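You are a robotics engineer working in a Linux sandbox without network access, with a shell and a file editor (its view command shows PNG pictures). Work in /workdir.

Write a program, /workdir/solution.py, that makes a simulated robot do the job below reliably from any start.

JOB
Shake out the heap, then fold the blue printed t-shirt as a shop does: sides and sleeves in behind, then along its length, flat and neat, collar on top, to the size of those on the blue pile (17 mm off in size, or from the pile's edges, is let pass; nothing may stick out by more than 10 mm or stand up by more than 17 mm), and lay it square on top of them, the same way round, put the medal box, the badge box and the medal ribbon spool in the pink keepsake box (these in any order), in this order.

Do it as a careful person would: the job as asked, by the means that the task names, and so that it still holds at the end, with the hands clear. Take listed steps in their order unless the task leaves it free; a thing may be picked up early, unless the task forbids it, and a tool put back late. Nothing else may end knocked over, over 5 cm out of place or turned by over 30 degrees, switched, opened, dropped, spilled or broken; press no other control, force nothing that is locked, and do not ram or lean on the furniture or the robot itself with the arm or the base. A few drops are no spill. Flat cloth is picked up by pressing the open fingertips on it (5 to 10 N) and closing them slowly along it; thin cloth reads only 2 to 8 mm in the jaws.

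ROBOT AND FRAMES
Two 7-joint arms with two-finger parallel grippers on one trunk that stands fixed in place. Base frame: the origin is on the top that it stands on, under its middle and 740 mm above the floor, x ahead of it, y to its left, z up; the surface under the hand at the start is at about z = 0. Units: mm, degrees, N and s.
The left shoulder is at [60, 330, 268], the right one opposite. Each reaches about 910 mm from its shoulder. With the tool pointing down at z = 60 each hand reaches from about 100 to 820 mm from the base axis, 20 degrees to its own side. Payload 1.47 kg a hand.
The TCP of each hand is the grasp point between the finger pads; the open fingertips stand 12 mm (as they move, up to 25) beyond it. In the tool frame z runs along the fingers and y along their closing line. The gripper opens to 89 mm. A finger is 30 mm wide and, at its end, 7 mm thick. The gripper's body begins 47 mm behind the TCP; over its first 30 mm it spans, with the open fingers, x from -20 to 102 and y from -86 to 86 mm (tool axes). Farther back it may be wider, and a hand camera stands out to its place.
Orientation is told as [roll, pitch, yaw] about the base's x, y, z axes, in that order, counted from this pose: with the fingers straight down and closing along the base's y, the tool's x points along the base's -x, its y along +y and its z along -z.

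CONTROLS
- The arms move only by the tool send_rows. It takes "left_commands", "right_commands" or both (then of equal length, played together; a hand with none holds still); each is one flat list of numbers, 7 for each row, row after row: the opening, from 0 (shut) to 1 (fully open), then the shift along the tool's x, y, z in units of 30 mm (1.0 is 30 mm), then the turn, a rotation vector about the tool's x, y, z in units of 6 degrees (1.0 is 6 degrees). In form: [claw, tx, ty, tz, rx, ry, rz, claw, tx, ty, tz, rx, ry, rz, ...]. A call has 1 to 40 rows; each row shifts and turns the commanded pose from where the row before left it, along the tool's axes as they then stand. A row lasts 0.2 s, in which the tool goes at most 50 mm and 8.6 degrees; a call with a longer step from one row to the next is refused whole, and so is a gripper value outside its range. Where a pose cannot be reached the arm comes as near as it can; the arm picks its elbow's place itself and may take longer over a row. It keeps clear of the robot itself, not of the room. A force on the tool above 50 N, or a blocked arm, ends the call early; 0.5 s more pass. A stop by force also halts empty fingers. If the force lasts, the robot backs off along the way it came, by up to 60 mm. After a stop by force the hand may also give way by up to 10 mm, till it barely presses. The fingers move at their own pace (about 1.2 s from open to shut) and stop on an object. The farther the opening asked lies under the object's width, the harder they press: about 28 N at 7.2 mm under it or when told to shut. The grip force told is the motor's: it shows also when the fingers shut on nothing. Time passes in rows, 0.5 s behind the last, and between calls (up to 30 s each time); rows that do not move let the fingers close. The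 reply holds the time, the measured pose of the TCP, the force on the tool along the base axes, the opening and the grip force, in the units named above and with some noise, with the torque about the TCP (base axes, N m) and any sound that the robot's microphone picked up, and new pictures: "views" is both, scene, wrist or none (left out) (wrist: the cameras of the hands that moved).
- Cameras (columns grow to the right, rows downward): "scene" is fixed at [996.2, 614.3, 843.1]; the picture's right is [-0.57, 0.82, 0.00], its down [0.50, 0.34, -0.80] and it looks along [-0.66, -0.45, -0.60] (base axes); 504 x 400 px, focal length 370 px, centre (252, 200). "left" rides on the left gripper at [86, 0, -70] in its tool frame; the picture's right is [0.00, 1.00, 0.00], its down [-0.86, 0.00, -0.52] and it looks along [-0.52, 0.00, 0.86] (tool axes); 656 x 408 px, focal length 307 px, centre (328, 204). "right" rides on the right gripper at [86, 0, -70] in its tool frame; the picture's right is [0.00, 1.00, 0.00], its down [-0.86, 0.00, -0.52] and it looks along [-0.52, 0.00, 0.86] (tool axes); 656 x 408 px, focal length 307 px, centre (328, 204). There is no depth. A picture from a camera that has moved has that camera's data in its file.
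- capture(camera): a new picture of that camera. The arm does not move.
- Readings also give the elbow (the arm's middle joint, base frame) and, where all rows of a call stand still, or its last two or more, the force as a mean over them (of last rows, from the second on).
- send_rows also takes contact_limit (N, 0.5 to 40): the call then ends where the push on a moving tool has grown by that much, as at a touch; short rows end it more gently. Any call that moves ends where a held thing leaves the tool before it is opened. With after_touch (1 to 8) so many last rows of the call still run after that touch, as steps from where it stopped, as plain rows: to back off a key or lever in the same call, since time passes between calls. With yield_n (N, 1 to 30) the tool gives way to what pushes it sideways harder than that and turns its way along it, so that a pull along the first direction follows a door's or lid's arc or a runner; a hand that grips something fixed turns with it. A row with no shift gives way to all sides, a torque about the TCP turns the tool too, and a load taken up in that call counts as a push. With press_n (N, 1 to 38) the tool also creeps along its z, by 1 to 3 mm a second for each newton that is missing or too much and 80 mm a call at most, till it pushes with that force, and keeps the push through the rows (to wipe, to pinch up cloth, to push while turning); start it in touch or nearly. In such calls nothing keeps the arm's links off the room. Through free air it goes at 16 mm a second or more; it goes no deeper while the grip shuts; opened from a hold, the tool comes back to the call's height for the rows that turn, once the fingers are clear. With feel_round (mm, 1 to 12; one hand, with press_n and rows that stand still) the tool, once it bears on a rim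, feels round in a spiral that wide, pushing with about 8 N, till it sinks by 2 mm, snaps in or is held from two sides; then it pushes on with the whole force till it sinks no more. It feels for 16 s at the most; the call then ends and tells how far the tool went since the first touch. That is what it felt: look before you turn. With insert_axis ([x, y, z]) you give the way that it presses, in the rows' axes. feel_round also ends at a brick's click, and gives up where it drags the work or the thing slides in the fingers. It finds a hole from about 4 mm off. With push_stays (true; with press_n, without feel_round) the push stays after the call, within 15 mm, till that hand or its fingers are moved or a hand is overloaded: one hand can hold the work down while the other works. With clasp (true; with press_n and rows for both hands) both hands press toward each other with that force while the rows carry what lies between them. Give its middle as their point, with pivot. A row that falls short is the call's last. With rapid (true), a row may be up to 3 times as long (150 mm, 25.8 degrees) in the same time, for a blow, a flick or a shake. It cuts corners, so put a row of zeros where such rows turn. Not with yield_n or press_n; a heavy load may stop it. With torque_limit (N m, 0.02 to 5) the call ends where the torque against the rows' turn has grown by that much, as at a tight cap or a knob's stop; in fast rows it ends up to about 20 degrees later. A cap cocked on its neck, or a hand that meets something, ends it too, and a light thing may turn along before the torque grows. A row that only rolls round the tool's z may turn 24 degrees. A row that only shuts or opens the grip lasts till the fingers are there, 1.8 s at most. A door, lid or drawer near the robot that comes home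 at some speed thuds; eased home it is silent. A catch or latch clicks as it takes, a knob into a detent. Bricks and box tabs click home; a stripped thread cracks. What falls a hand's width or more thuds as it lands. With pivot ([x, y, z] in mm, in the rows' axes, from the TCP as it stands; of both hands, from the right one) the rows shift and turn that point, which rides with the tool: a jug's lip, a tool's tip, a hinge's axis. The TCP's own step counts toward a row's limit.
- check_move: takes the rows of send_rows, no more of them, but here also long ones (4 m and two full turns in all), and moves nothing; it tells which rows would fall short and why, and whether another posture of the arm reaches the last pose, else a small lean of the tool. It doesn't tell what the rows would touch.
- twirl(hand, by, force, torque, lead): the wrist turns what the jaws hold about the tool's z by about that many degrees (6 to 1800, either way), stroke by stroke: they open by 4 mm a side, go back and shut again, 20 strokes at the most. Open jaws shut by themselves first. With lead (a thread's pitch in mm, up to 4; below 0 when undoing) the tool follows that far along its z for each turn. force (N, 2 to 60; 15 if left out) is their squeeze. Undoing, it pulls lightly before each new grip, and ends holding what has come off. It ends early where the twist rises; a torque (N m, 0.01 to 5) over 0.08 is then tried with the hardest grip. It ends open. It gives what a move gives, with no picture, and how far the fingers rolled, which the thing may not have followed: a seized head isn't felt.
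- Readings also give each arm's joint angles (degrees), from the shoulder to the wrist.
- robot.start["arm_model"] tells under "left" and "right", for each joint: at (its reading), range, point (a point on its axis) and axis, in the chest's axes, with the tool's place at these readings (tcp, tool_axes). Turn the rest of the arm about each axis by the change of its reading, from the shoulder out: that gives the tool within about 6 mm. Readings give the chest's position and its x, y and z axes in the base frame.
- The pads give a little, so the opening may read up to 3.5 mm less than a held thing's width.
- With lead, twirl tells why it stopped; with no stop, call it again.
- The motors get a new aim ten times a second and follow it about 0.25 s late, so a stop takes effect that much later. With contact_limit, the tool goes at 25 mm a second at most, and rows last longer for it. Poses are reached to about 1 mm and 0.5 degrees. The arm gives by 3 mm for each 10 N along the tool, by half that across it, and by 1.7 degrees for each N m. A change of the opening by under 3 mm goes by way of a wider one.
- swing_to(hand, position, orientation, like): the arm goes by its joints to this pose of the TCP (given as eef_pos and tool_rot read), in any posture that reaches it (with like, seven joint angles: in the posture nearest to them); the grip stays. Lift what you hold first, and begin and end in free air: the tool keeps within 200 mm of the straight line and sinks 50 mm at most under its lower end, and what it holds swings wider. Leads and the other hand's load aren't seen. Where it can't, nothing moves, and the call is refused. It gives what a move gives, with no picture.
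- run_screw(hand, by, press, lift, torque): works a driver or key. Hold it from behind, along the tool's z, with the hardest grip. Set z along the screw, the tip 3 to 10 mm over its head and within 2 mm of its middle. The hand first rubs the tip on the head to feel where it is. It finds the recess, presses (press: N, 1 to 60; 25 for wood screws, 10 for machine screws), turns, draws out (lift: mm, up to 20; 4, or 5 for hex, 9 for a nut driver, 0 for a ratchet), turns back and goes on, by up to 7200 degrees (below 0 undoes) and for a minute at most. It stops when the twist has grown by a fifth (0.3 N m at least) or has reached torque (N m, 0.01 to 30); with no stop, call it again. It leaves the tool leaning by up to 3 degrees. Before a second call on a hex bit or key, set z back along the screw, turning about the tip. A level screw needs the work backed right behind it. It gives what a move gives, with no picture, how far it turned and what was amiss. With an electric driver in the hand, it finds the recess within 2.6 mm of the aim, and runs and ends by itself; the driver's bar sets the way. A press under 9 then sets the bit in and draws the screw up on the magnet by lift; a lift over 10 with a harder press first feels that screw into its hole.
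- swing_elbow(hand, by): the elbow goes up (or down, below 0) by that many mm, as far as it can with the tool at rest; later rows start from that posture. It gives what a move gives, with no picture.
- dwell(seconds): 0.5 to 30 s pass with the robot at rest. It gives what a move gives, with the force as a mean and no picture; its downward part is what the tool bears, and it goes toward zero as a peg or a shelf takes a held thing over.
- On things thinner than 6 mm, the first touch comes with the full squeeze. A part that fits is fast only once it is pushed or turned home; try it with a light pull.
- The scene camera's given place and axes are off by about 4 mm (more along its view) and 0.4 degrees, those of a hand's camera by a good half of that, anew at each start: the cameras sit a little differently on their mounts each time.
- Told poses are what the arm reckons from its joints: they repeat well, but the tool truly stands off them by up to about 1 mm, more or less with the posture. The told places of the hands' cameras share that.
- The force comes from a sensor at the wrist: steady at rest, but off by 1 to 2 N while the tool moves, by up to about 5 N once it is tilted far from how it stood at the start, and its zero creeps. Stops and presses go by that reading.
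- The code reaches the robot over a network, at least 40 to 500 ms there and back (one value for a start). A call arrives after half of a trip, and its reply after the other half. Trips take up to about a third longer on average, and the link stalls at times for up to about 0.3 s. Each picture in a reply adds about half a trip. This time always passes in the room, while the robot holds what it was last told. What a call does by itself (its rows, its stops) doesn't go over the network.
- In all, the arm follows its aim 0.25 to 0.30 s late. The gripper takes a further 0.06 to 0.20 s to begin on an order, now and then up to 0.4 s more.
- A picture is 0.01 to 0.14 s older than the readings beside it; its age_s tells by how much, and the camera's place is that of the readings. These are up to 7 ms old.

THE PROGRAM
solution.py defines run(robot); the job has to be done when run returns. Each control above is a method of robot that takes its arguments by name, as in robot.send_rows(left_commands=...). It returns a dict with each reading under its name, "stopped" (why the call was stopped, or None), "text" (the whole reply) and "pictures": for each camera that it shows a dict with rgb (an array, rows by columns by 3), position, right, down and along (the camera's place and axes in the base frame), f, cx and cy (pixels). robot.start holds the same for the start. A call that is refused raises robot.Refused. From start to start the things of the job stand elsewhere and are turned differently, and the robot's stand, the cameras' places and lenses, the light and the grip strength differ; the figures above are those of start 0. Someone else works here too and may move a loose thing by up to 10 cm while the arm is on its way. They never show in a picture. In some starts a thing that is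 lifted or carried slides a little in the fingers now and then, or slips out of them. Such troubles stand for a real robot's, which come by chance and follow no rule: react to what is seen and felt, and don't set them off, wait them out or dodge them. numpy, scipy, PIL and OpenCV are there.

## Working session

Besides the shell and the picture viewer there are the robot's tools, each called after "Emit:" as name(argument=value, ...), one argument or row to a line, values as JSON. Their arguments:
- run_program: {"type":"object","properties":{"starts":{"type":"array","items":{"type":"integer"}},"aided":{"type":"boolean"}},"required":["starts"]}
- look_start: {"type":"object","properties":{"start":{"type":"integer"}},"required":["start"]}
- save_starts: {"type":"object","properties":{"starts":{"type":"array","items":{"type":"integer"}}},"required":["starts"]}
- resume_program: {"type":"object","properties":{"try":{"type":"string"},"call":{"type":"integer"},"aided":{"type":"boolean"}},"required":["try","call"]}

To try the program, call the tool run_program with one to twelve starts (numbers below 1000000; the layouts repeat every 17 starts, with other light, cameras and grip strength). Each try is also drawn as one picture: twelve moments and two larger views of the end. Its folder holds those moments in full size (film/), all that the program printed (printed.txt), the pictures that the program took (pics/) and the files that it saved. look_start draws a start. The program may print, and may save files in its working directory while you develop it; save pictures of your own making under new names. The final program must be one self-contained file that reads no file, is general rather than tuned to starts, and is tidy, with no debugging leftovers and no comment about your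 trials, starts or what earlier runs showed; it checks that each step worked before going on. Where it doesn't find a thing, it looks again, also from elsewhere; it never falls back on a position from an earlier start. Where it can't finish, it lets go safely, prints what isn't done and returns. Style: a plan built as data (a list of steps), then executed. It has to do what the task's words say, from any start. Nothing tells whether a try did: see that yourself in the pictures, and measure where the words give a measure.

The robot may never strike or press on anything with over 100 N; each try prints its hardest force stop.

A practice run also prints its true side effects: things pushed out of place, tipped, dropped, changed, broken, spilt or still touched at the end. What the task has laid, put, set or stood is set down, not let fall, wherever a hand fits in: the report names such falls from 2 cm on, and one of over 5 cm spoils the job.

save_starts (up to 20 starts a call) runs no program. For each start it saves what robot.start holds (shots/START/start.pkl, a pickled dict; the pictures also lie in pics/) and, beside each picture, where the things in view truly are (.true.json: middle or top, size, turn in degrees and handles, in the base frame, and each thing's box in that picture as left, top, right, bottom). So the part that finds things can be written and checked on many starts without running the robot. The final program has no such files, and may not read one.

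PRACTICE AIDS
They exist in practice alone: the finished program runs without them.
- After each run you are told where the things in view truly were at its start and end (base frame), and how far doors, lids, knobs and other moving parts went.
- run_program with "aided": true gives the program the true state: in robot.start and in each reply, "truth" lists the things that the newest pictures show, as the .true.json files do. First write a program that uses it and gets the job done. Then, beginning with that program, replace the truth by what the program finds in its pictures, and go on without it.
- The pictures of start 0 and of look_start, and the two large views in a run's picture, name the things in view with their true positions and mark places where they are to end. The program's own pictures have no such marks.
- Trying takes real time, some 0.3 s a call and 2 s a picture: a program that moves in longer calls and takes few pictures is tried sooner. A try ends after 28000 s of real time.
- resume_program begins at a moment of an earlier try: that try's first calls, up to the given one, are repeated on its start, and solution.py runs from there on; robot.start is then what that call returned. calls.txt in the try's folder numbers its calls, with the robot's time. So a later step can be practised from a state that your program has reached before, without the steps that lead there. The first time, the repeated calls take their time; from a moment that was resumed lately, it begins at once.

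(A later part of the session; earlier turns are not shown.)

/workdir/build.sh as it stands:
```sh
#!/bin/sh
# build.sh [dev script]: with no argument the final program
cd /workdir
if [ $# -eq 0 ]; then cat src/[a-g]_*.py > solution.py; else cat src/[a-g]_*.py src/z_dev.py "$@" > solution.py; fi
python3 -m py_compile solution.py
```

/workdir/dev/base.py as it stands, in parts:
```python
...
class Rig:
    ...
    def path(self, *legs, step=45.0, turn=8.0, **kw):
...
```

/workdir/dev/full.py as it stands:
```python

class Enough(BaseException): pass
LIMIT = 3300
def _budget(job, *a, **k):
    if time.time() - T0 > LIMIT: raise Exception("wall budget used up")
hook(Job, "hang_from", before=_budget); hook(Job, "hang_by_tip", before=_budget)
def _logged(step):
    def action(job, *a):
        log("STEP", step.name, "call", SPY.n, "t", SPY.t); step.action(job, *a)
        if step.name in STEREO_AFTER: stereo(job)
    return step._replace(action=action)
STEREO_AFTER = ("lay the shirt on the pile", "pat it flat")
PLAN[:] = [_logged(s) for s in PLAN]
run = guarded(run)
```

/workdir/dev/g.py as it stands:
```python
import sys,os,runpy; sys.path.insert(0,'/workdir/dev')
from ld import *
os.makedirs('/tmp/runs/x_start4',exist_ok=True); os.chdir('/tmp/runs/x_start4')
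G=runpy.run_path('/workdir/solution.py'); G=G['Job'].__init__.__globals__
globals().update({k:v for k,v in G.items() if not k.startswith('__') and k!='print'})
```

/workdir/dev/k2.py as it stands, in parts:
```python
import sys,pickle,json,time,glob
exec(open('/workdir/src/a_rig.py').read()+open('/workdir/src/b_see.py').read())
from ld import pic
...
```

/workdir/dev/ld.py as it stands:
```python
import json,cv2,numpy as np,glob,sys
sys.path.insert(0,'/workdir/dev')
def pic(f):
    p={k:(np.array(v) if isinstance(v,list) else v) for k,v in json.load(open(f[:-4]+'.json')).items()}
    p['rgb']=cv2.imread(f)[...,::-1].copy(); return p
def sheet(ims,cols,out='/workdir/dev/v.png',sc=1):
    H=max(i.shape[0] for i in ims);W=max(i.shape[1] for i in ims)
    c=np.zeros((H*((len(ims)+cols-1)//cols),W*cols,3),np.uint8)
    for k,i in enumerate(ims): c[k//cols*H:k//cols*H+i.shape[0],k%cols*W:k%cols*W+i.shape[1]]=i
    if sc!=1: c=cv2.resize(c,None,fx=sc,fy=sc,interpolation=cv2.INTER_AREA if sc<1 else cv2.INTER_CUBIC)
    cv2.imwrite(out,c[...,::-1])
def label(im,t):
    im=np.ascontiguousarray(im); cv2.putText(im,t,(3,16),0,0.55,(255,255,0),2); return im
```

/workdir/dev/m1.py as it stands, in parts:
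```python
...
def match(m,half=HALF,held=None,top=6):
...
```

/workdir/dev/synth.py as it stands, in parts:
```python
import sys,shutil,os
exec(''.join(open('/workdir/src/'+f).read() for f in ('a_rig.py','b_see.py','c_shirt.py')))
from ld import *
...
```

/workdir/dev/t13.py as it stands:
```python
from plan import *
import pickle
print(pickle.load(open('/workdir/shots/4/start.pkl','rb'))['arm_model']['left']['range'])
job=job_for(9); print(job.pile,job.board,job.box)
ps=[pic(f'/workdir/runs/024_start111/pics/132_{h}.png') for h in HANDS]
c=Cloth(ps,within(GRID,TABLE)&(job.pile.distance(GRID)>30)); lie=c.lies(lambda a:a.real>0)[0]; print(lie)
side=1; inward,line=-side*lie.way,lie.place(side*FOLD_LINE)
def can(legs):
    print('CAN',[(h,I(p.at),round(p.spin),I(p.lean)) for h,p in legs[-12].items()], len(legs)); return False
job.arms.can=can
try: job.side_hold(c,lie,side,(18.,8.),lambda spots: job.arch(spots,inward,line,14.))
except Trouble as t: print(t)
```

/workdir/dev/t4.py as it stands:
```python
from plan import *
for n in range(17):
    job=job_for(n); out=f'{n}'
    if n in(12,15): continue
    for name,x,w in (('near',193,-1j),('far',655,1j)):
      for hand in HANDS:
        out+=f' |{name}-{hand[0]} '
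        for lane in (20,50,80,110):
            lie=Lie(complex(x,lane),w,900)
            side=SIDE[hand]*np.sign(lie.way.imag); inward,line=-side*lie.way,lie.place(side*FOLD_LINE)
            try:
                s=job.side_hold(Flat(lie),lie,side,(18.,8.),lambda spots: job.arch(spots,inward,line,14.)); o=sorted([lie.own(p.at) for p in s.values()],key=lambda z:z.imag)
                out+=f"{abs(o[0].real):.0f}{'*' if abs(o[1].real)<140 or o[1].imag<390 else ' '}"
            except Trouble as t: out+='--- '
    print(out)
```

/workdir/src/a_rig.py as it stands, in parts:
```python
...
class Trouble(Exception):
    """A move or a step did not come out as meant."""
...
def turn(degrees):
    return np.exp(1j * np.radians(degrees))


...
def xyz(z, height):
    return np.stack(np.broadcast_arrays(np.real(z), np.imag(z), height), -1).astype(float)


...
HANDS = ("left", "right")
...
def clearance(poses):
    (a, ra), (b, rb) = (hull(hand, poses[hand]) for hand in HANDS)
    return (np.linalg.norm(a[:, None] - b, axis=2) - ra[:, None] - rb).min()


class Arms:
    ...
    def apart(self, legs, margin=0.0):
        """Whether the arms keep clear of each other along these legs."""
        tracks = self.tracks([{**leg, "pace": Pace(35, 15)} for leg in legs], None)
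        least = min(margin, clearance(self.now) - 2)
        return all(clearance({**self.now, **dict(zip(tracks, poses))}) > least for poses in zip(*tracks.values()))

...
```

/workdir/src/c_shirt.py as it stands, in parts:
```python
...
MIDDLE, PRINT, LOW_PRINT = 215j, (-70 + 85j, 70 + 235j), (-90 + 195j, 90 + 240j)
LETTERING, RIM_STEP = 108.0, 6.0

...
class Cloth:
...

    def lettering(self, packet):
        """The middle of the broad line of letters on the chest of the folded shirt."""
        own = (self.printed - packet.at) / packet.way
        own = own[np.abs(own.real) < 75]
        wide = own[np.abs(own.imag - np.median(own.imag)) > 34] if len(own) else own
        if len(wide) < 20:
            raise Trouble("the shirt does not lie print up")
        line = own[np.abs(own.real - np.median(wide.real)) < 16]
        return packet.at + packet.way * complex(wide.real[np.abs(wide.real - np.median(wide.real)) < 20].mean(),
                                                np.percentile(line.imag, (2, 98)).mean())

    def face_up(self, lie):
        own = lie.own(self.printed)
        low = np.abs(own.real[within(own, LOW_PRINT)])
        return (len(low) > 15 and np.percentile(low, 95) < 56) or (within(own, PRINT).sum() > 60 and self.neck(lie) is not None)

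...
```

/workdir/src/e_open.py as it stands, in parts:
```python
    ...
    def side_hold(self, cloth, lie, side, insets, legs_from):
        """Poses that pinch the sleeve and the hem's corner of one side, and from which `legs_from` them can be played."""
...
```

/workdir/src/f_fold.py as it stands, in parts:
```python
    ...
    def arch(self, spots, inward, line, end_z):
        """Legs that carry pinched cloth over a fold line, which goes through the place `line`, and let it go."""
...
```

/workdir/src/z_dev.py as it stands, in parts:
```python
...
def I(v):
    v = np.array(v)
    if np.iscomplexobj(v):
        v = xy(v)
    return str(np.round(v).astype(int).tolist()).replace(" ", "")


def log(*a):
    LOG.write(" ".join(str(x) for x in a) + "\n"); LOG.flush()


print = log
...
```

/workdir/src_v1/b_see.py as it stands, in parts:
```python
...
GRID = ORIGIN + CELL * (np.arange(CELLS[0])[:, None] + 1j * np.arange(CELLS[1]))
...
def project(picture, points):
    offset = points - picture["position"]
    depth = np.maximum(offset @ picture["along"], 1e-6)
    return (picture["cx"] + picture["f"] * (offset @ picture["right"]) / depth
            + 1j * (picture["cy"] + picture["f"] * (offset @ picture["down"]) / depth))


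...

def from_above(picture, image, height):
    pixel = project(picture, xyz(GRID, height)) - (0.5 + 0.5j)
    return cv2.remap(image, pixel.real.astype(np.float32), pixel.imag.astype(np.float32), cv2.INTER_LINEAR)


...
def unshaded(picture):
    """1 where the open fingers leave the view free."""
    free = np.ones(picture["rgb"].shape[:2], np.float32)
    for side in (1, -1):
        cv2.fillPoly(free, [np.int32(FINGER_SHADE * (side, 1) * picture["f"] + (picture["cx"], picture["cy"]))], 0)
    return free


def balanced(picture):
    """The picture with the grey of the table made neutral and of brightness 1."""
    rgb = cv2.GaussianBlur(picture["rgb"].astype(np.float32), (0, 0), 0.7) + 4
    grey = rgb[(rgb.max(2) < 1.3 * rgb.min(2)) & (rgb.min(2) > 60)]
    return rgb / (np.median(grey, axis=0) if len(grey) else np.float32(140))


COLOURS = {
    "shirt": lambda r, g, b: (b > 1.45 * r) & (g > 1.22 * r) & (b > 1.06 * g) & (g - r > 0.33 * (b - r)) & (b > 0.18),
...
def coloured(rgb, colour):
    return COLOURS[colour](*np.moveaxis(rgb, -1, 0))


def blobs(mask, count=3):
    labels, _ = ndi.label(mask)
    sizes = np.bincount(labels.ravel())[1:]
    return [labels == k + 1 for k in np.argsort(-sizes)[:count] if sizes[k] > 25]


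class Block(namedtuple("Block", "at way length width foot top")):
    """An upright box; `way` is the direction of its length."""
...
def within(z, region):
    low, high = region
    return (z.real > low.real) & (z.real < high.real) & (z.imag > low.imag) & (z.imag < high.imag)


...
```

```bash
cd /workdir/dev && cat >> t13.py <<'E'
def can(legs):
    print('CAN',[(h,I(p.at),round(p.spin),I(p.lean)) for h,p in legs[-12].items()], job.arms.apart(legs,10.), [round(clearance({**job.arms.now,**{h:l[h] for h in HANDS if h in l}})) for l in legs]); return False
job.arms.can=can
try: job.side_hold(c,lie,side,(18.,8.),lambda spots: job.arch(spots,inward,line,14.))
except Trouble as t: print(t)
E
python3 t13.py | tail -9; python3 t4.py
```

```text
CAN [('right', '[231,189]', 2, '[0,0]'), ('left', '[531,278]', 2, '[0,0]')] True [47, 49, 64, 71, 87, 113, 118, 115, 108, 100, 95, 95, 94, 81]
CAN [('right', '[231,189]', 2, '[6,0]'), ('left', '[531,278]', 2, '[0,0]')] True [30, 28, 45, 53, 71, 98, 132, 133, 128, 121, 115, 115, 113, 100]
CAN [('right', '[231,189]', 2, '[12,0]'), ('left', '[531,278]', 2, '[0,0]')] False [7, 11, 31, 40, 59, 88, 123, 154, 148, 142, 136, 136, 134, 117]
CAN [('right', '[231,189]', 2, '[18,1]'), ('left', '[531,278]', 2, '[0,0]')] False [-7, 0, 24, 34, 52, 82, 118, 155, 171, 164, 157, 156, 153, 133]
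CAN [('left', '[231,189]', 2, '[-12,0]'), ('right', '[531,278]', 2, '[32,1]')] False [-24, -23, -21, -25, -26, -26, -17, -4, 7, 18, 20, 17, 15, 22]
CAN [('left', '[231,189]', 2, '[-12,0]'), ('right', '[531,278]', 2, '[32,1]')] False [-24, -23, -21, -25, -26, -26, -17, -4, 7, 18, 20, 17, 15, 22]
CAN [('left', '[231,189]', 2, '[-12,0]'), ('right', '[531,278]', 2, '[32,1]')] False [-24, -23, -21, -25, -26, -26, -17, -4, 7, 18, 20, 17, 15, 22]
CAN [('left', '[231,189]', 2, '[-12,0]'), ('right', '[531,278]', 2, '[32,1]')] False [-24, -23, -21, -25, -26, -26, -17, -4, 7, 18, 20, 17, 15, 22]
the shirt's side cannot be pinched
0 |near-l 228 228 228 ---  |near-r 219*219 228 228  |far-l 228 228 228 228  |far-r 213 219 219 228 
1 |near-l 228 228 228 ---  |near-r 228 228 228 228  |far-l 228 219 198 168  |far-r 228 228 228 228 
2 |near-l 228 228 228 ---  |near-r 228 228 228 228  |far-l 228 228 228 198  |far-r 216 228 228 228 
3 |near-l 228 228 228 ---  |near-r 228*228 228 228  |far-l 228 228 228 204  |far-r 228 228 228 225 
4 |near-l 228 228 228 ---  |near-r 228 228 228 228  |far-l 228 228 201 162  |far-r 228 225 198 213 
5 |near-l 228 228 228 ---  |near-r 228 228 228 228  |far-l 228 228 228 228  |far-r 228 228 228 228 
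6 |near-l 228 228 228 ---  |near-r 228 228 228 228  |far-l 228 204 180 ---  |far-r 228 228 213 216 
7 |near-l 228 228 228 ---  |near-r 228 228 228 228  |far-l 228 228 216 189  |far-r 228 228 228 228 
8 |near-l 228 228 228 ---  |near-r 228 228 228 228  |far-l 228 228 228 228  |far-r 213 219 225 228 
9 |near-l 228 228 228 ---  |near-r 228 228*228 228  |far-l 228 225 210 186  |far-r 213 228 228 228 
10 |near-l 228 228 228 ---  |near-r 228 228*228 228  |far-l 228 204 174 ---  |far-r 216 228 228 228 
11 |near-l 228 228 228 ---  |near-r 228 228 225 228  |far-l 228 204 174 ---  |far-r 228 228 228 228 
13 |near-l 228 228 228 ---  |near-r 228 228 228 228  |far-l 228 228 213 192  |far-r 219 228 198 216 
14 |near-l 228 228 228 ---  |near-r 228 228 228 228  |far-l 228 228 228 225  |far-r 228 228 228 228 
16 |near-l 228 228 228 ---  |near-r 228 228 228 228  |far-l 228 216 201 174  |far-r 228 228 228 228 
```

```bash
cd /workdir && for s in 105 108 112 115 116; do echo == $s; awk '/STEP fold one side/{p=1} /STEP fold the other/{p=0} p&&/^  #/' runs/024_start$s/log.txt | sed -E 's/F\[[^]]*\] //g; s/\|r.*//; s/ t[0-9]+ w[0-9]+//' | cut -c1-150; done; grep -h "check" runs/024_start*/log.txt | grep -v "every row" | sed -E 's/^ *#[0-9]+ //' | cut -c1-140 | sed -E 's/row [0-9, ]+//g' | sort | uniq -c | sort -rn | head -20
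```

```text
== 105
  #68 look:740 |l [401,231,474] g88.9 j[38,-37,-9,116,-18,80,30] 
  #69 check side_hold:1134 every row is in reach
  #70 pinch:907 |l [539,285,29] g35.3 j[32,24,-26,125,18,34,-4] 
  #71 pinch:909 |l [540,267,41] g3.5 j[34,22,-27,125,17,36,-1] 
  #72 carry_over:1223 |l [551,50,36] g3.5 j[58,51,-27,80,-3,72,40] 
  #73 carry_over:1226 |l [552,23,116] g20.3 j[57,49,-27,70,-3,84,39] 
== 108
  #75 look:740 |l [400,231,474] g88.8 j[10,-37,7,116,-3,78,16] 
  #76 check side_hold:1134 every row is in reach
  #77 pinch:907 |l [542,252,28] g35.1 j[8,22,1,124,-1,33,5] 
  #78 pinch:909 |l [540,234,40] g3.3 j[10,21,1,124,-1,35,7] 
  #79 carry_over:1223 |l [521,-10,36] g3.3 j[44,49,1,77,-24,76,51] 
  #80 carry_over:1226 |l [519,-37,116] g19.5 j[46,47,2,67,-23,88,48] 
== 112
  #87 look:740 |l [400,231,473] g88.8 j[14,-37,4,117,-5,78,18] 
  #88 check side_hold:1134 every row is in reach
  #89 pinch:907 |l [548,246,28] g34.4 j[11,23,-2,123,1,34,9] 
  #90 pinch:909 |l [547,230,39] g4.8 j[13,22,-1,122,1,36,12] 
  #91 carry_over:1223 |l [551,-21,37] g4.8 j[46,58,-4,62,-18,82,50] 
  #92 carry_over:1226 |l [552,-48,117] g20.4 j[48,60,-4,45,-17,97,46] 
== 115
  #84 look:740 |l [398,230,473] g88.3 j[59,-42,-20,116,-29,85,40] 
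  #85 check side_hold:1134 every row is in reach
  #86 pinch:907 |l [535,276,29] g34.8 j[53,30,-46,125,36,38,-18] 
  #87 pinch:909 |l [535,258,40] g4.3 j[56,29,-47,125,34,40,-15] 
  #88 carry_over:1223 |l [538,27,38] g4.3 j[74,60,-49,81,18,73,28] 
  #89 carry_over:1226 |l [538,1,118] g19.7 j[73,56,-50,71,14,84,29] 
== 116
  #76 look:740 |l [400,230,474] g88.3 j[-8,-40,17,116,7,78,8] 
  #77 check side_hold:1134 every row is in reach
  #78 pinch:907 |l [512,292,29] g34.7 j[-12,18,17,132,-10,31,16] 
  #79 pinch:909 |l [512,274,41] g4.5 j[-11,17,18,132,-10,33,18] 
  #80 carry_over:1223 |l [526,48,37] g4.5 j[28,46,16,85,-34,77,60] 
  #81 carry_over:1226 |l [527,21,116] g19.5 j[30,43,17,76,-31,88,57] 
      6 check side_hold:1134 left hand would fall short: (: joint 1 at its end (1 is at the shoulder); short b
      1 check side_hold:1134 left hand would fall short: (: the arm would meet the other arm; short by 21.0 mm and 1.0 degrees; 
```

```bash
cd /workdir && python3 - <<'E'
import re
p='src/c_shirt.py'; s=open(p).read()
a=s.index('    def lettering(self, packet):'); b=s.index('    def face_up(self, lie):')
s=s[:a]+s[b:]
s+='''

class Relief:
    """The shirt on the pile as two near views show it, in the pile's own frame: along it from the collar, and across."""

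    OWN = np.arange(-150.0, 150.0, 1.25)[:, None] + 1j * np.arange(-130.0, 130.0, 1.25)

    def __init__(self, pictures, pile):
        heights, agreement, rgb = sweep(pictures, pile.at + pile.way * self.OWN, pile.top + np.arange(-45.0, 56.0, 1.5))
        self.heights = heights - pile.top
        pieces = blobs(ndi.binary_opening((self.heights > 8) & ndi.binary_fill_holes(coloured(rgb, "shirt")), iterations=3))
        if not pieces or pieces[0].sum() < 12000:
            raise Trouble("the shirt does not lie on the pile")
        self.mask = ndi.binary_fill_holes(pieces[0])
        self.inner = ndi.binary_erosion(self.mask, iterations=5) & (agreement > 0.35)
        self.letters = self.lettering(self.OWN[self.inner & (rgb[..., 0] > 0.7 * rgb[..., 2]) & (rgb[..., 0] > 0.6)])

    @staticmethod
    def lettering(printed):
        """The middle of the broad line of letters on the chest."""
        wide = printed[np.abs(printed.imag - np.median(printed.imag)) > 34] if len(printed) else printed
        if len(wide) < 40:
            raise Trouble("the shirt does not lie print up")
        line = printed[np.abs(printed.real - np.median(wide.real)) < 16]
        return complex(wide.real[np.abs(wide.real - np.median(wide.real)) < 20].mean(), np.percentile(line.imag, (2, 98)).mean())

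    def edge(self, outward, first, last):
        """How far out the shirt reaches in this direction, for each cell from `first` to `last` along the edge."""
        own = self.OWN / outward
        axis = int(outward.imag != 0)
        reaches, beside = np.where(self.mask, own.real, 0).max(axis), (self.OWN.real if axis else self.OWN.imag).mean(axis)
        return reaches[(beside > first) & (beside < last)]

    def ends(self):
        """The collar is too thin to stand out from the pile, so it is reckoned from the lettering."""
        return self.letters.real - LETTERING, np.median(self.edge(1 + 0j, -60, 60))

    def sides(self, first=-65, last=90):
        return -np.median(self.edge(-1j, first, last)), np.median(self.edge(1j, first, last))

    def peak(self):
        """The highest place and its height."""
        heights = ndi.uniform_filter(self.heights, 3) * self.inner
        return self.OWN.flat[heights.argmax()], heights.max()
'''
open(p,'w').write(s)
p='src/b_see.py'; s=open(p).read()
s=s.replace('''def from_above(picture, image, height):
    pixel = project(picture, xyz(GRID, height)) - (0.5 + 0.5j)''','''def from_above(picture, image, height, places=GRID):
    pixel = project(picture, xyz(places, height)) - (0.5 + 0.5j)''')
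s=s.replace('''COLOURS = {''','''def sweep(pictures, places, heights):
    """For each place the height at which the fine grain of two pictures agrees best, how well it does, and the colour."""
    def blurred(image, sigma=4.5):
        return cv2.GaussianBlur(np.float32(image), (0, 0), sigma)

    greys = [np.log(picture["rgb"].mean(2) + 8.0) for picture in pictures]
    layers = [np.dstack([blurred(grey, 0.7) - blurred(grey, 3.5), unshaded(p), balanced(p)]) for grey, p in zip(greys, pictures)]
    scores, colours = [], []
    for height in heights:
        a, b = (from_above(picture, layer, height, places) for picture, layer in zip(pictures, layers))
        alike = blurred(a[..., 0] * b[..., 0]) / np.sqrt(blurred(a[..., 0] ** 2) * blurred(b[..., 0] ** 2) + 1e-9)
        scores.append(alike * (a[..., 1] * b[..., 1] > 0.99))
        colours.append((a[..., 2:] + b[..., 2:]) / 2)
    scores = ndi.gaussian_filter(np.array(scores), (0.7, 1.5, 1.5))
    best = ndi.median_filter(scores.argmax(0), 5)
    return heights[best], scores.max(0), np.take_along_axis(np.array(colours), best[None, ..., None], 0)[0]


COLOURS = {''')
open(p,'w').write(s)
E
./build.sh dev/full.py; cd dev; cat > t14.py <<'E'
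"""t14.py COLS run ... : Relief on every stereo pair of these runs"""
from g import *
import re,time
ims=[]
def show(r,t):
    col=cv2.applyColorMap(np.uint8(np.clip(r.heights/50*255,0,255)),cv2.COLORMAP_TURBO)[...,::-1].copy(); col[~r.mask]//=3
    px=lambda z:(int((z.imag+130)/1.25),int((z.real+150)/1.25))
    cv2.rectangle(col,px(-114.5-94.5j),px(114.5+94.5j),(255,255,255),1)
    e,s=r.ends(),r.sides(); cv2.rectangle(col,px(complex(e[0],s[0])),px(complex(e[1],s[1])),(255,0,255),1)
    cv2.circle(col,px(r.letters),3,(255,255,255),-1); cv2.circle(col,px(r.peak()[0]),4,(0,0,0),1)
    return label(col,t)
for d in sys.argv[2:]:
    L=open(f'/workdir/runs/{d}/log.txt').read()
    st=re.findall(r'STEREO (\d+) \[(-?\d+),(-?\d+)\] (-?\d+)\nTRUTH ?(.*)',L)
    F=sorted(glob.glob(f'/workdir/runs/{d}/pics/*_left.png')); P=[pic(f) for f in F]
    pairs=[(k,k+1) for k in range(len(F)-1) if abs(P[k]['position'][2]-P[k+1]['position'][2])<3 and 300<P[k]['position'][2]<380 and abs(P[k]['position'][1]-P[k+1]['position'][1]-140)<5]
    for (n,x,y,h,tr),(a,b) in zip(st,pairs):
        pile=Block(complex(int(x),int(y)),turn(int(h)),229,189,15,50); t0=time.time()
        try: r=Relief([P[a],P[b]],pile)
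        except Trouble as t: print(d,n,t); continue
        e,s=r.ends(),r.sides(); T=''
        if tr:
            c,top,nk=re.match(r'(\S+) top (\S+) neck (\S+)',tr).groups(); c=np.array(eval(c)); o=((c[:,0]+1j*c[:,1])-pile.at)/pile.way; nk=eval(nk)
            T=f"TRUE along {I([o.real.min(),o.real.max()])} across {I([o.imag.min(),o.imag.max()])} top {float(top)-50:.0f} neck {I((complex(*nk[:2])-pile.at)/pile.way)}"
        print(d[4:],n,'ends',I(e),'L',round(e[1]-e[0]),'sides',I(s),'W',round(s[1]-s[0]),I(r.sides(-65,-25)),I(r.sides(50,90)),'peak',I(r.peak()[0]),round(r.peak()[1]),'med',round(np.median(r.heights[r.inner])),T)
        ims.append(show(r,d[9:]+' '+n))
sheet(ims,int(sys.argv[1]),sc=1.15)
E
time python3 t14.py 6 024_start{103,105,107,108,112,113,115,116}
```

```text
Traceback (most recent call last):
  File "/workdir/dev/t14.py", line 27, in <module>
    sheet(ims,int(sys.argv[1]),sc=1.15)
    ~~~~~^^^^^^^^^^^^^^^^^^^^^^^^^^^^^^
  File "/workdir/dev/ld.py", line 7, in sheet
    H=max(i.shape[0] for i in ims);W=max(i.shape[1] for i in ims)
ValueError: max() iterable argument is empty

real	0m2.200s
user	0m1.807s
sys	0m0.085s
```

View /workdir/dev/v.png

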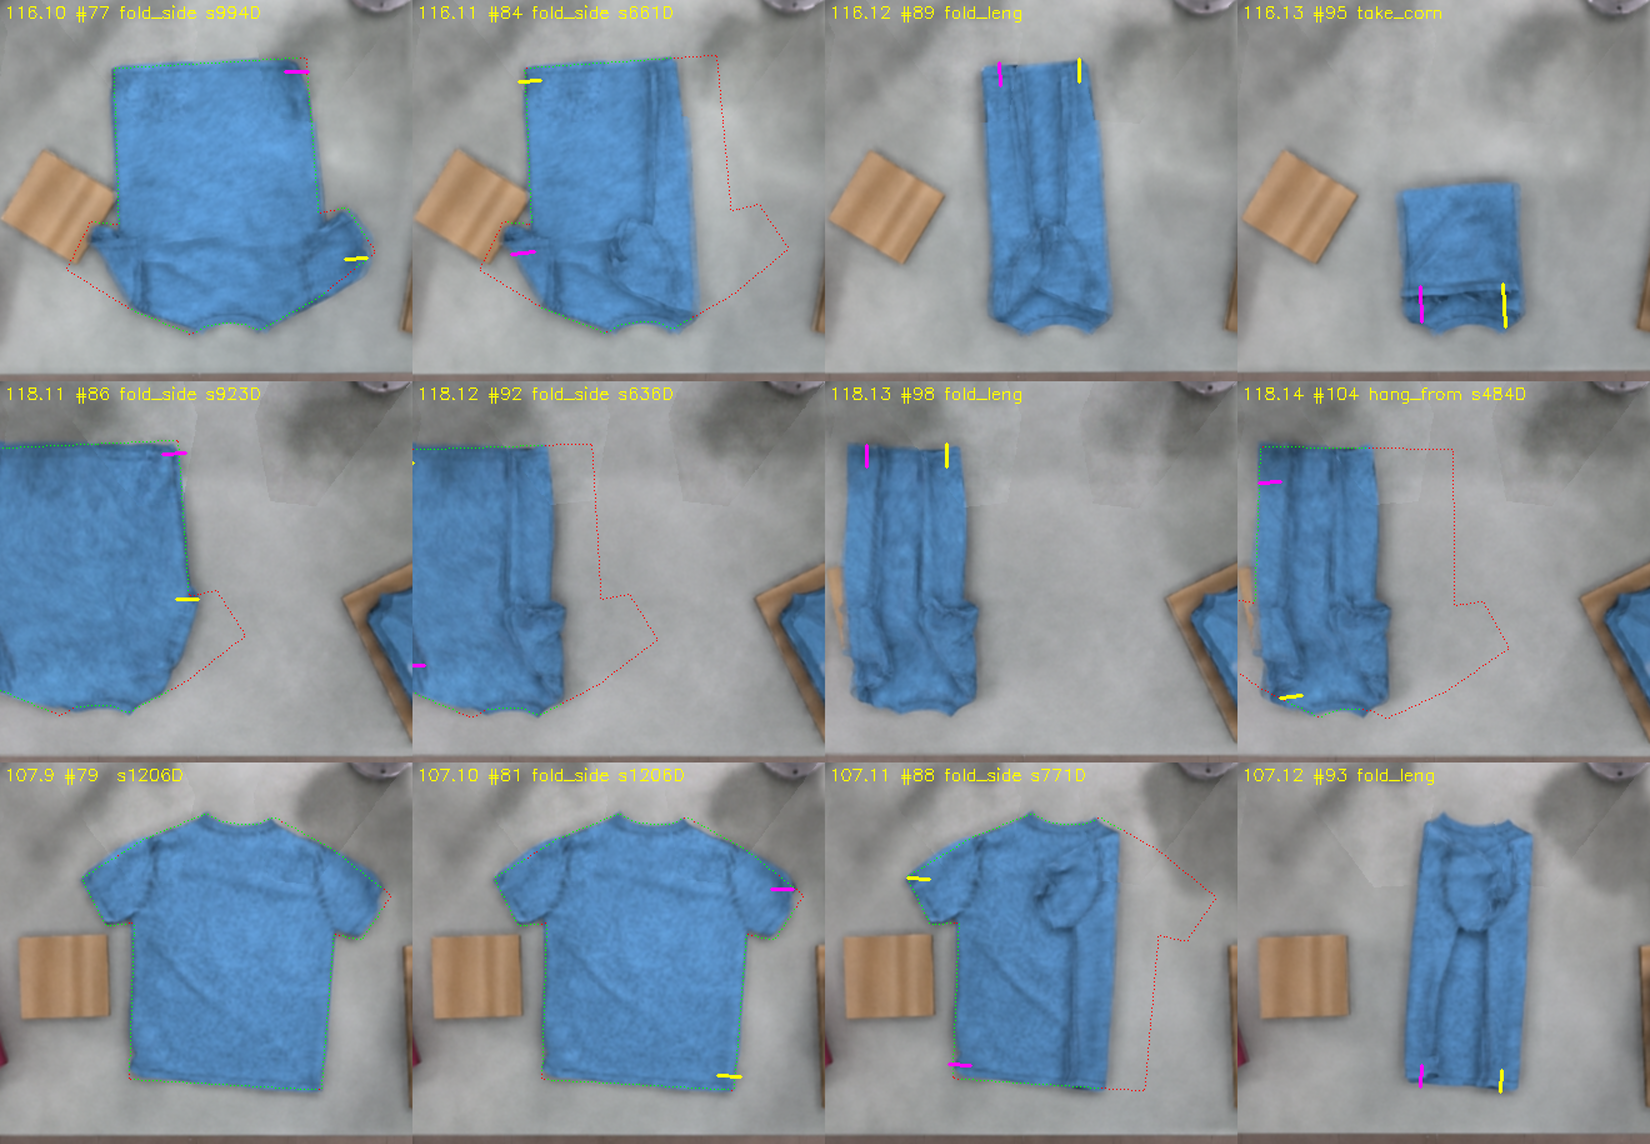

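```bash
cd /workdir/dev && grep -A1 STEREO ../runs/024_start107/log.txt | cut -c1-200; python3 - <<'E'
from ld import *
for f in sorted(glob.glob('/workdir/runs/024_start107/pics/*_left.png'))[-9:]: print(f[-13:],pic(f)['position'])
E
```

```text
STEREO 111 [522,478] 4
TRUTH [[647,393,54],[625,581,61],[432,548,73],[454,381,74]] top 102.0 neck [461,476,90]
--
STEREO 119 [522,478] 4
TRUTH [[648,395,62],[629,581,55],[425,546,57],[448,377,61]] top 77.0 neck [435,468,53]
/127_left.png [533.4 477.5 522. ]
/128_left.png [450.8 231.9 572.8]
/133_left.png [449.3 229.6 572.6]
/142_left.png [543.8 547.1 412.4]
/143_left.png [543.3 406.4 412.1]
/145_left.png [543.2 477.1 372. ]
/151_left.png [543.  546.5 412.5]
/152_left.png [542.7 406.2 411.8]
/154_left.png [543.4 477.2 372. ]
```

```bash
cd /workdir/dev && sed -i "s/300<P\[k\]\['position'\]\[2\]<380/400<P[k]['position'][2]<425/" t14.py && time python3 t14.py 6 024_start{103,105,107,108,112,113,115,116}
```

```text
start103 110 ends [-92,109] L 201 sides [-84,82] W 166 [-74,86] [-84,82] peak [31,-40] 48 med 33 TRUE along [-83,107] across [-96,82] top 46 neck [-91,-1]
start103 119 ends [-92,111] L 203 sides [-85,84] W 169 [-86,89] [-79,82] peak [30,-45] 39 med 26 TRUE along [-83,110] across [-92,94] top 34 neck [-90,-2]
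start105 95 ends [-103,100] L 203 sides [-81,90] W 171 [-88,89] [-76,92] peak [49,-60] 56 med 32 TRUE along [-89,121] across [-100,102] top 52 neck [-72,-6]
start105 103 ends [-101,100] L 201 sides [-85,85] W 170 [-92,86] [-80,70] peak [54,42] 38 med 22 TRUE along [-90,123] across [-101,92] top 40 neck [-83,-7]
start107 111 ends [-104,114] L 217 sides [-88,86] W 174 [-88,85] [-88,90] peak [-74,0] 56 med 21 TRUE along [-85,119] across [-94,96] top 52 neck [-61,2]
start107 119 ends [-105,112] L 217 sides [-89,88] W 176 [-92,86] [-76,91] peak [8,-38] 24 med 18 TRUE along [-92,120] across [-96,95] top 27 neck [-87,-4]
start108 102 ends [-116,82] L 199 sides [-90,94] W 184 [-86,92] [-91,94] peak [-9,84] 51 med 24 TRUE along [-79,95] across [-103,94] top 49 neck [-88,-17]
start108 110 ends [-121,90] L 211 sides [-89,90] W 179 [-89,89] [-79,85] peak [66,-51] 51 med 22 TRUE along [-85,97] across [-99,95] top 38 neck [-96,-20]
start112 114 ends [-103,95] L 198 sides [-92,84] W 176 [-85,82] [-104,85] peak [64,26] 50 med 26 TRUE along [-88,100] across [-103,87] top 47 neck [-86,8]
start112 122 ends [-106,96] L 202 sides [-92,81] W 174 [-78,78] [-104,84] peak [51,45] 40 med 26 TRUE along [-89,103] across [-100,88] top 37 neck [-92,4]
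start113 163 ends [-126,98] L 223 sides [-115,100] W 215 [-101,98] [-119,98] peak [38,88] 48 med 30 TRUE along [-90,95] across [-117,108] top 45 neck [-99,11]
start113 171 ends [-126,99] L 225 sides [-101,100] W 201 [-96,99] [-118,99] peak [22,90] 38 med 24 TRUE along [-91,99] across [-117,110] top 33 neck [-99,11]
start115 115 ends [-115,91] L 206 sides [-90,86] W 176 [-74,86] [-92,89] peak [39,80] 56 med 34 TRUE along [-90,99] across [-94,88] top 49 neck [-88,0]
start115 123 ends [-118,96] L 214 sides [-91,79] W 170 [-80,76] [-95,84] peak [42,71] 40 med 28 TRUE along [-91,99] across [-94,90] top 34 neck [-93,-1]
start116 103 ends [-117,109] L 226 sides [-86,85] W 171 [-91,89] [-81,79] peak [-72,49] 51 med 30 TRUE along [-96,111] across [-92,84] top 57 neck [-58,4]
start116 111 ends [-120,111] L 232 sides [-89,84] W 172 [-95,88] [-85,81] peak [-22,-29] 36 med 26 TRUE along [-97,112] across [-92,84] top 33 neck [-99,1]
real	0m7.536s
user	0m7.280s
sys	0m0.437s
```

View /workdir/dev/v.png

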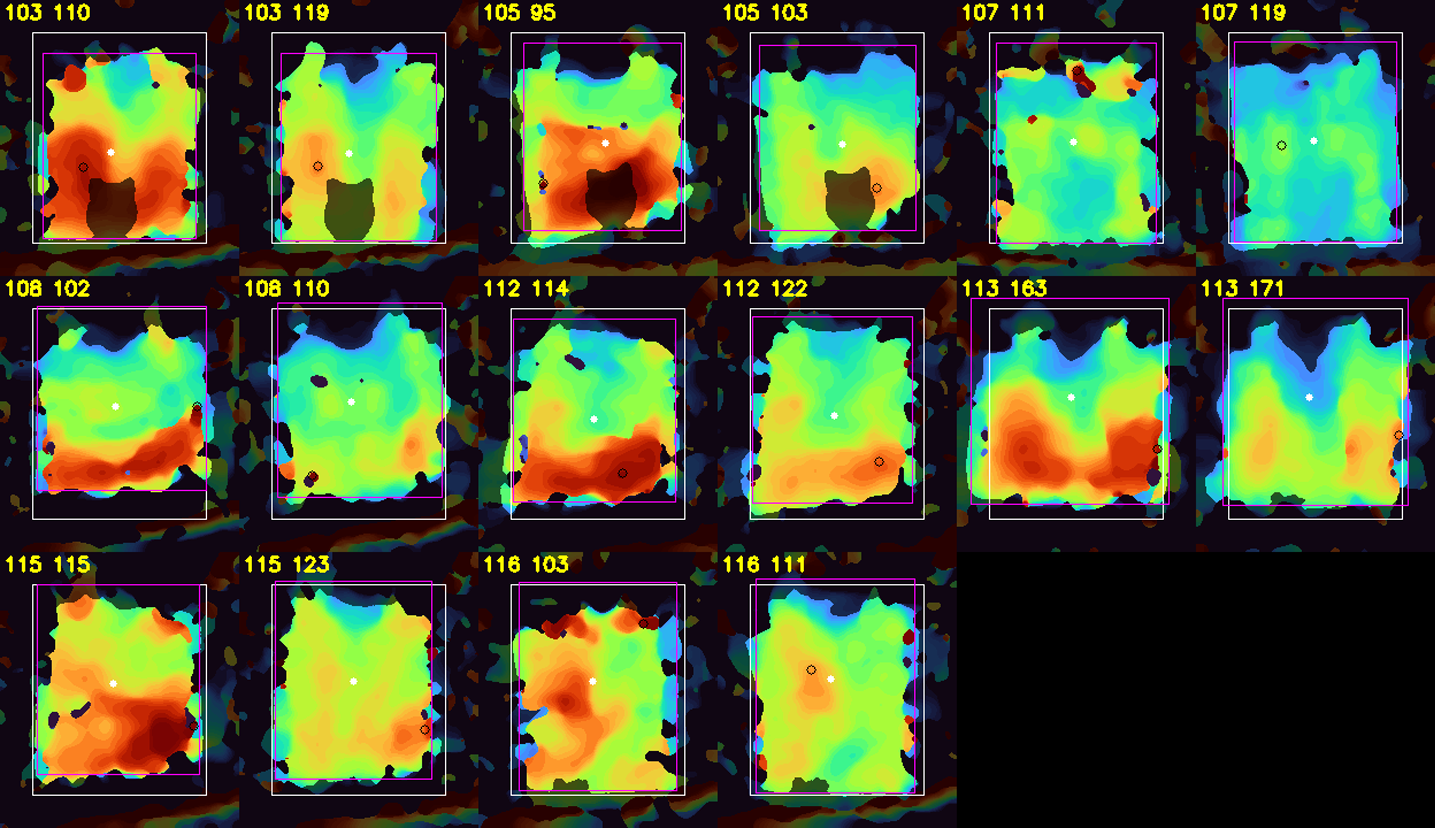

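```bash
cd /workdir && python3 - <<'E'
def sub(p,a,b):
    s=open(p).read(); assert s.count(a)==1,(p,a,s.count(a)); open(p,'w').write(s.replace(a,b))
def between(p,a,b,new):
    s=open(p).read(); i=s.index(a); j=s.index(b,i) if b else len(s); open(p,'w').write(s[:i]+new+s[j:])
c='src/c_shirt.py'
sub(c,'''blobs(ndi.binary_opening((self.heights > 8) & ndi.binary_fill_holes(coloured(rgb, "shirt")), iterations=3))''',
'''blobs(ndi.binary_opening((self.heights > 8) & (rgb[..., 2] > 1.15 * rgb[..., 0]) | (self.heights > 8) & (agreement > 0.6), iterations=4))''')
sub(c,'''        pieces = blobs(ndi.binary_opening((self.heights > 8) & (rgb[..., 2] > 1.15 * rgb[..., 0]) | (self.heights > 8) & (agreement > 0.6), iterations=4))''',
'''        pieces = blobs(ndi.binary_opening((self.heights > 8) & (coloured(rgb, "shirt") | (agreement > 0.55)), iterations=3))''')
sub(c,'''        self.inner = ndi.binary_erosion(self.mask, iterations=5) & (agreement > 0.35)
        self.letters = self.lettering(self.OWN[self.inner & (rgb[..., 0] > 0.7 * rgb[..., 2]) & (rgb[..., 0] > 0.6)])''',
'''        self.inner = ndi.binary_erosion(self.mask, iterations=5) & (agreement > 0.42)
        self.letters = self.lettering(self.OWN[(np.abs(self.OWN) < 85) & (rgb[..., 0] > 0.7 * rgb[..., 2]) & (rgb[..., 0] > 0.6)])''')
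sub(c,'''return -np.median(self.edge(-1j, first, last)), np.median(self.edge(1j, first, last))''',
 '''return -np.percentile(self.edge(-1j, first, last), 75), np.percentile(self.edge(1j, first, last), 75)''')
sub(c,'''np.median(self.edge(1 + 0j, -60, 60))''','''np.percentile(self.edge(1 + 0j, -70, 70), 65)''')
sub(c,'''heights = ndi.uniform_filter(self.heights, 3) * self.inner''','''heights = ndi.uniform_filter(self.heights * self.inner, 7)''')
sub(c,'LETTERING, RIM_STEP = 108.0, 6.0','LETTERING, RIM_STEP = 102.0, 6.0')
E
./build.sh dev/full.py; cd dev; python3 t14.py 6 024_start{103,105,107,108,112,113,115,116}
```

```text
start103 110 ends [-86,149] L 235 sides [-88,85] W 172 [-76,86] [-86,84] peak [115,59] 56 med 38 TRUE along [-83,107] across [-96,82] top 46 neck [-91,-1]
start103 119 ends [-86,144] L 229 sides [-86,85] W 171 [-86,89] [-82,84] peak [126,-41] 56 med 27 TRUE along [-83,110] across [-92,94] top 34 neck [-90,-2]
start105 95 ends [-96,149] L 245 sides [-85,99] W 184 [-90,85] [-80,114] peak [131,-8] 55 med 34 TRUE along [-89,121] across [-100,102] top 52 neck [-72,-6]
start105 103 ends [-94,149] L 243 sides [-88,88] W 175 [-92,88] [-85,83] peak [139,-120] 43 med 24 TRUE along [-90,123] across [-101,92] top 40 neck [-83,-7]
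start107 111 ends [-98,149] L 246 sides [-91,88] W 179 [-98,84] [-85,94] peak [-69,0] 56 med 21 TRUE along [-85,119] across [-94,96] top 52 neck [-61,2]
start107 119 ends [-99,149] L 248 sides [-94,91] W 185 [-99,91] [-78,98] peak [125,-111] 49 med 16 TRUE along [-92,120] across [-96,95] top 27 neck [-87,-4]
start108 102 ends [-110,82] L 193 sides [-91,106] W 197 [-89,92] [-91,99] peak [-1,82] 49 med 24 TRUE along [-79,95] across [-103,94] top 49 neck [-88,-17]
start108 110 ends [-115,91] L 206 sides [-92,92] W 185 [-112,90] [-81,91] peak [65,-49] 41 med 22 TRUE along [-85,97] across [-99,95] top 38 neck [-96,-20]
start112 114 ends [-96,95] L 191 sides [-117,85] W 202 [-86,83] [-121,85] peak [65,25] 49 med 26 TRUE along [-88,100] across [-103,87] top 47 neck [-86,8]
start112 122 ends [-100,99] L 199 sides [-101,84] W 185 [-90,82] [-116,84] peak [58,45] 41 med 26 TRUE along [-89,103] across [-100,88] top 37 neck [-92,4]
start113 163 ends [-120,99] L 218 sides [-130,105] W 235 [-106,98] [-130,99] peak [61,71] 45 med 28 TRUE along [-90,95] across [-117,108] top 45 neck [-99,11]
start113 171 ends [-120,104] L 224 sides [-108,102] W 210 [-99,101] [-130,100] peak [38,38] 37 med 24 TRUE along [-91,99] across [-117,110] top 33 neck [-99,11]
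start115 115 ends [-108,94] L 202 sides [-92,89] W 181 [-75,87] [-94,89] peak [51,42] 53 med 34 TRUE along [-90,99] across [-94,88] top 49 neck [-88,0]
start115 123 ends [-111,99] L 210 sides [-92,84] W 177 [-82,78] [-101,88] peak [52,46] 39 med 28 TRUE along [-91,99] across [-94,90] top 34 neck [-93,-1]
start116 103 ends [-111,149] L 260 sides [-92,86] W 179 [-94,85] [-89,85] peak [124,38] 55 med 30 TRUE along [-96,111] across [-92,84] top 57 neck [-58,4]
start116 111 ends [-115,149] L 263 sides [-96,86] W 182 [-106,88] [-91,84] peak [120,46] 55 med 26 TRUE along [-97,112] across [-92,84] top 33 neck [-99,1]
```

View /workdir/dev/v.png

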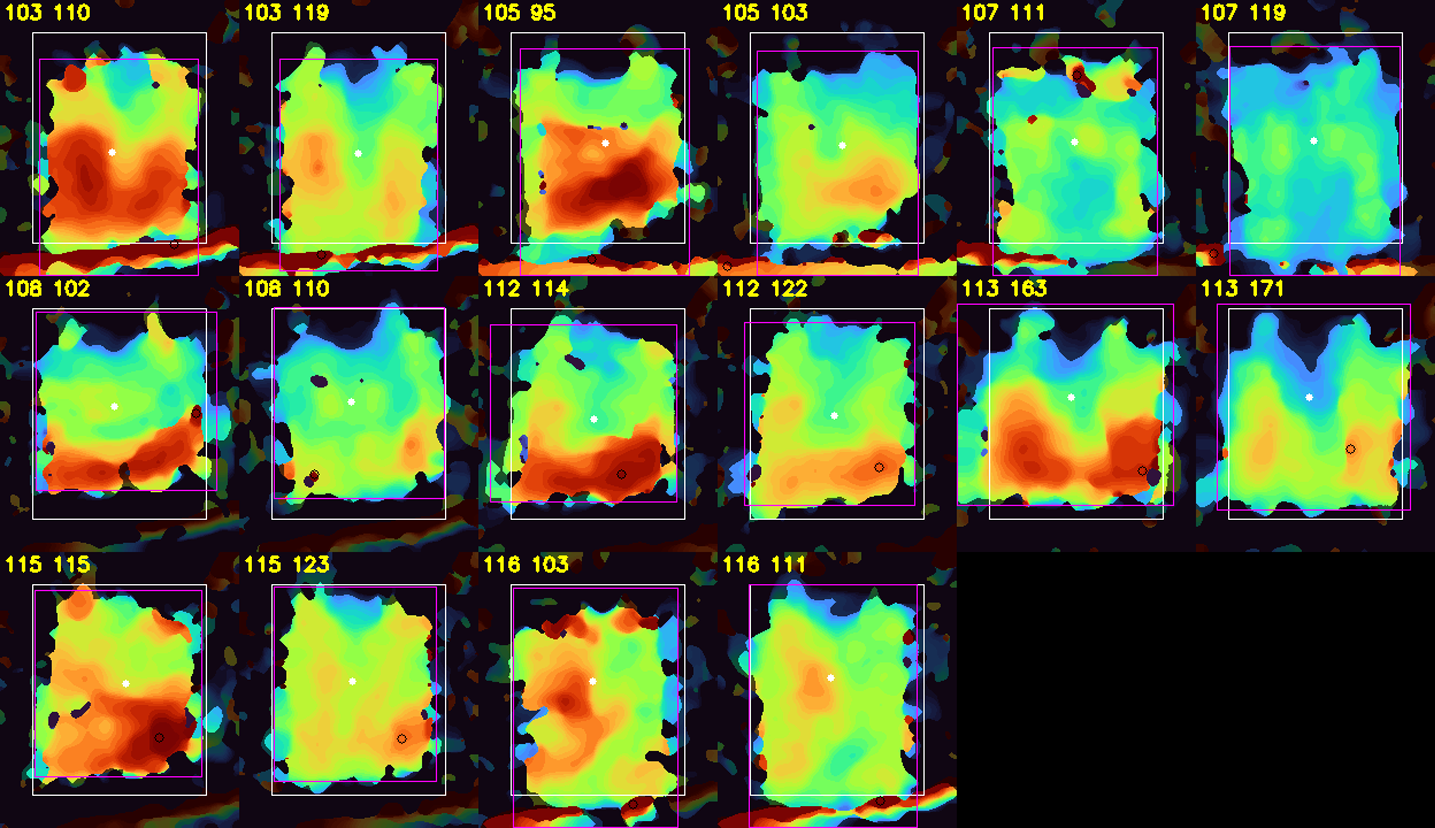

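```bash
cd /workdir && cat > /tmp/ed.py <<'E'
def sub(p,a,b):
    s=open(p).read(); assert s.count(a)==1,(p,a,s.count(a)); open(p,'w').write(s.replace(a,b))
def between(p,a,b,new):
    s=open(p).read(); i=s.index(a); j=s.index(b,i) if b else len(s); open(p,'w').write(s[:i]+new+s[j:])
A,B,C,D,E,F,G,Z=['/workdir/src/'+n+'.py' for n in 'a_rig b_see c_shirt d_job e_open f_fold g_plan z_dev'.split()]
E
cp /tmp/ed.py dev/ed.py; python3 - <<'E'
import sys; sys.path.insert(0,'/workdir/dev')
from ed import *
sub(C,'''        pieces = blobs(ndi.binary_opening((self.heights > 8) & (coloured(rgb, "shirt") | (agreement > 0.55)), iterations=3))''',
'''        shirt = ndi.binary_fill_holes(coloured(rgb, "shirt") | within(self.OWN, (-50 - 50j, 100 + 50j)))
        pieces = blobs(ndi.binary_opening(shirt & (self.heights > 8), iterations=3))''')
E
./build.sh dev/full.py; cd dev; python3 t14.py 6 024_start{103,105,107,108,112,113,115,116} | awk 'NR%2==0'
```

```text
start103 119 ends [-86,112] L 198 sides [-88,85] W 172 [-88,91] [-83,84] peak [30,-45] 38 med 27 TRUE along [-83,110] across [-92,94] top 34 neck [-90,-2]
start105 103 ends [-94,114] L 208 sides [-89,88] W 176 [-92,88] [-81,83] peak [58,41] 38 med 24 TRUE along [-90,123] across [-101,92] top 40 neck [-83,-7]
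start107 119 ends [-99,117] L 216 sides [-91,90] W 181 [-93,88] [-78,91] peak [12,-36] 24 med 18 TRUE along [-92,120] across [-96,95] top 27 neck [-87,-4]
start108 110 ends [-115,91] L 206 sides [-92,94] W 186 [-98,90] [-86,91] peak [65,-49] 41 med 22 TRUE along [-85,97] across [-99,95] top 38 neck [-96,-20]
start112 122 ends [-100,99] L 199 sides [-101,84] W 185 [-90,83] [-104,84] peak [58,45] 41 med 26 TRUE along [-89,103] across [-100,88] top 37 neck [-92,4]
start113 171 ends [-120,100] L 220 sides [-108,101] W 209 [-99,101] [-119,100] peak [38,38] 37 med 24 TRUE along [-91,99] across [-117,110] top 33 neck [-99,11]
start115 123 ends [-111,99] L 210 sides [-92,85] W 178 [-82,82] [-95,88] peak [52,46] 39 med 28 TRUE along [-91,99] across [-94,90] top 34 neck [-93,-1]
start116 111 ends [-115,112] L 226 sides [-92,86] W 179 [-98,88] [-91,84] peak [-6,-31] 36 med 26 TRUE along [-97,112] across [-92,84] top 33 neck [-99,1]
```

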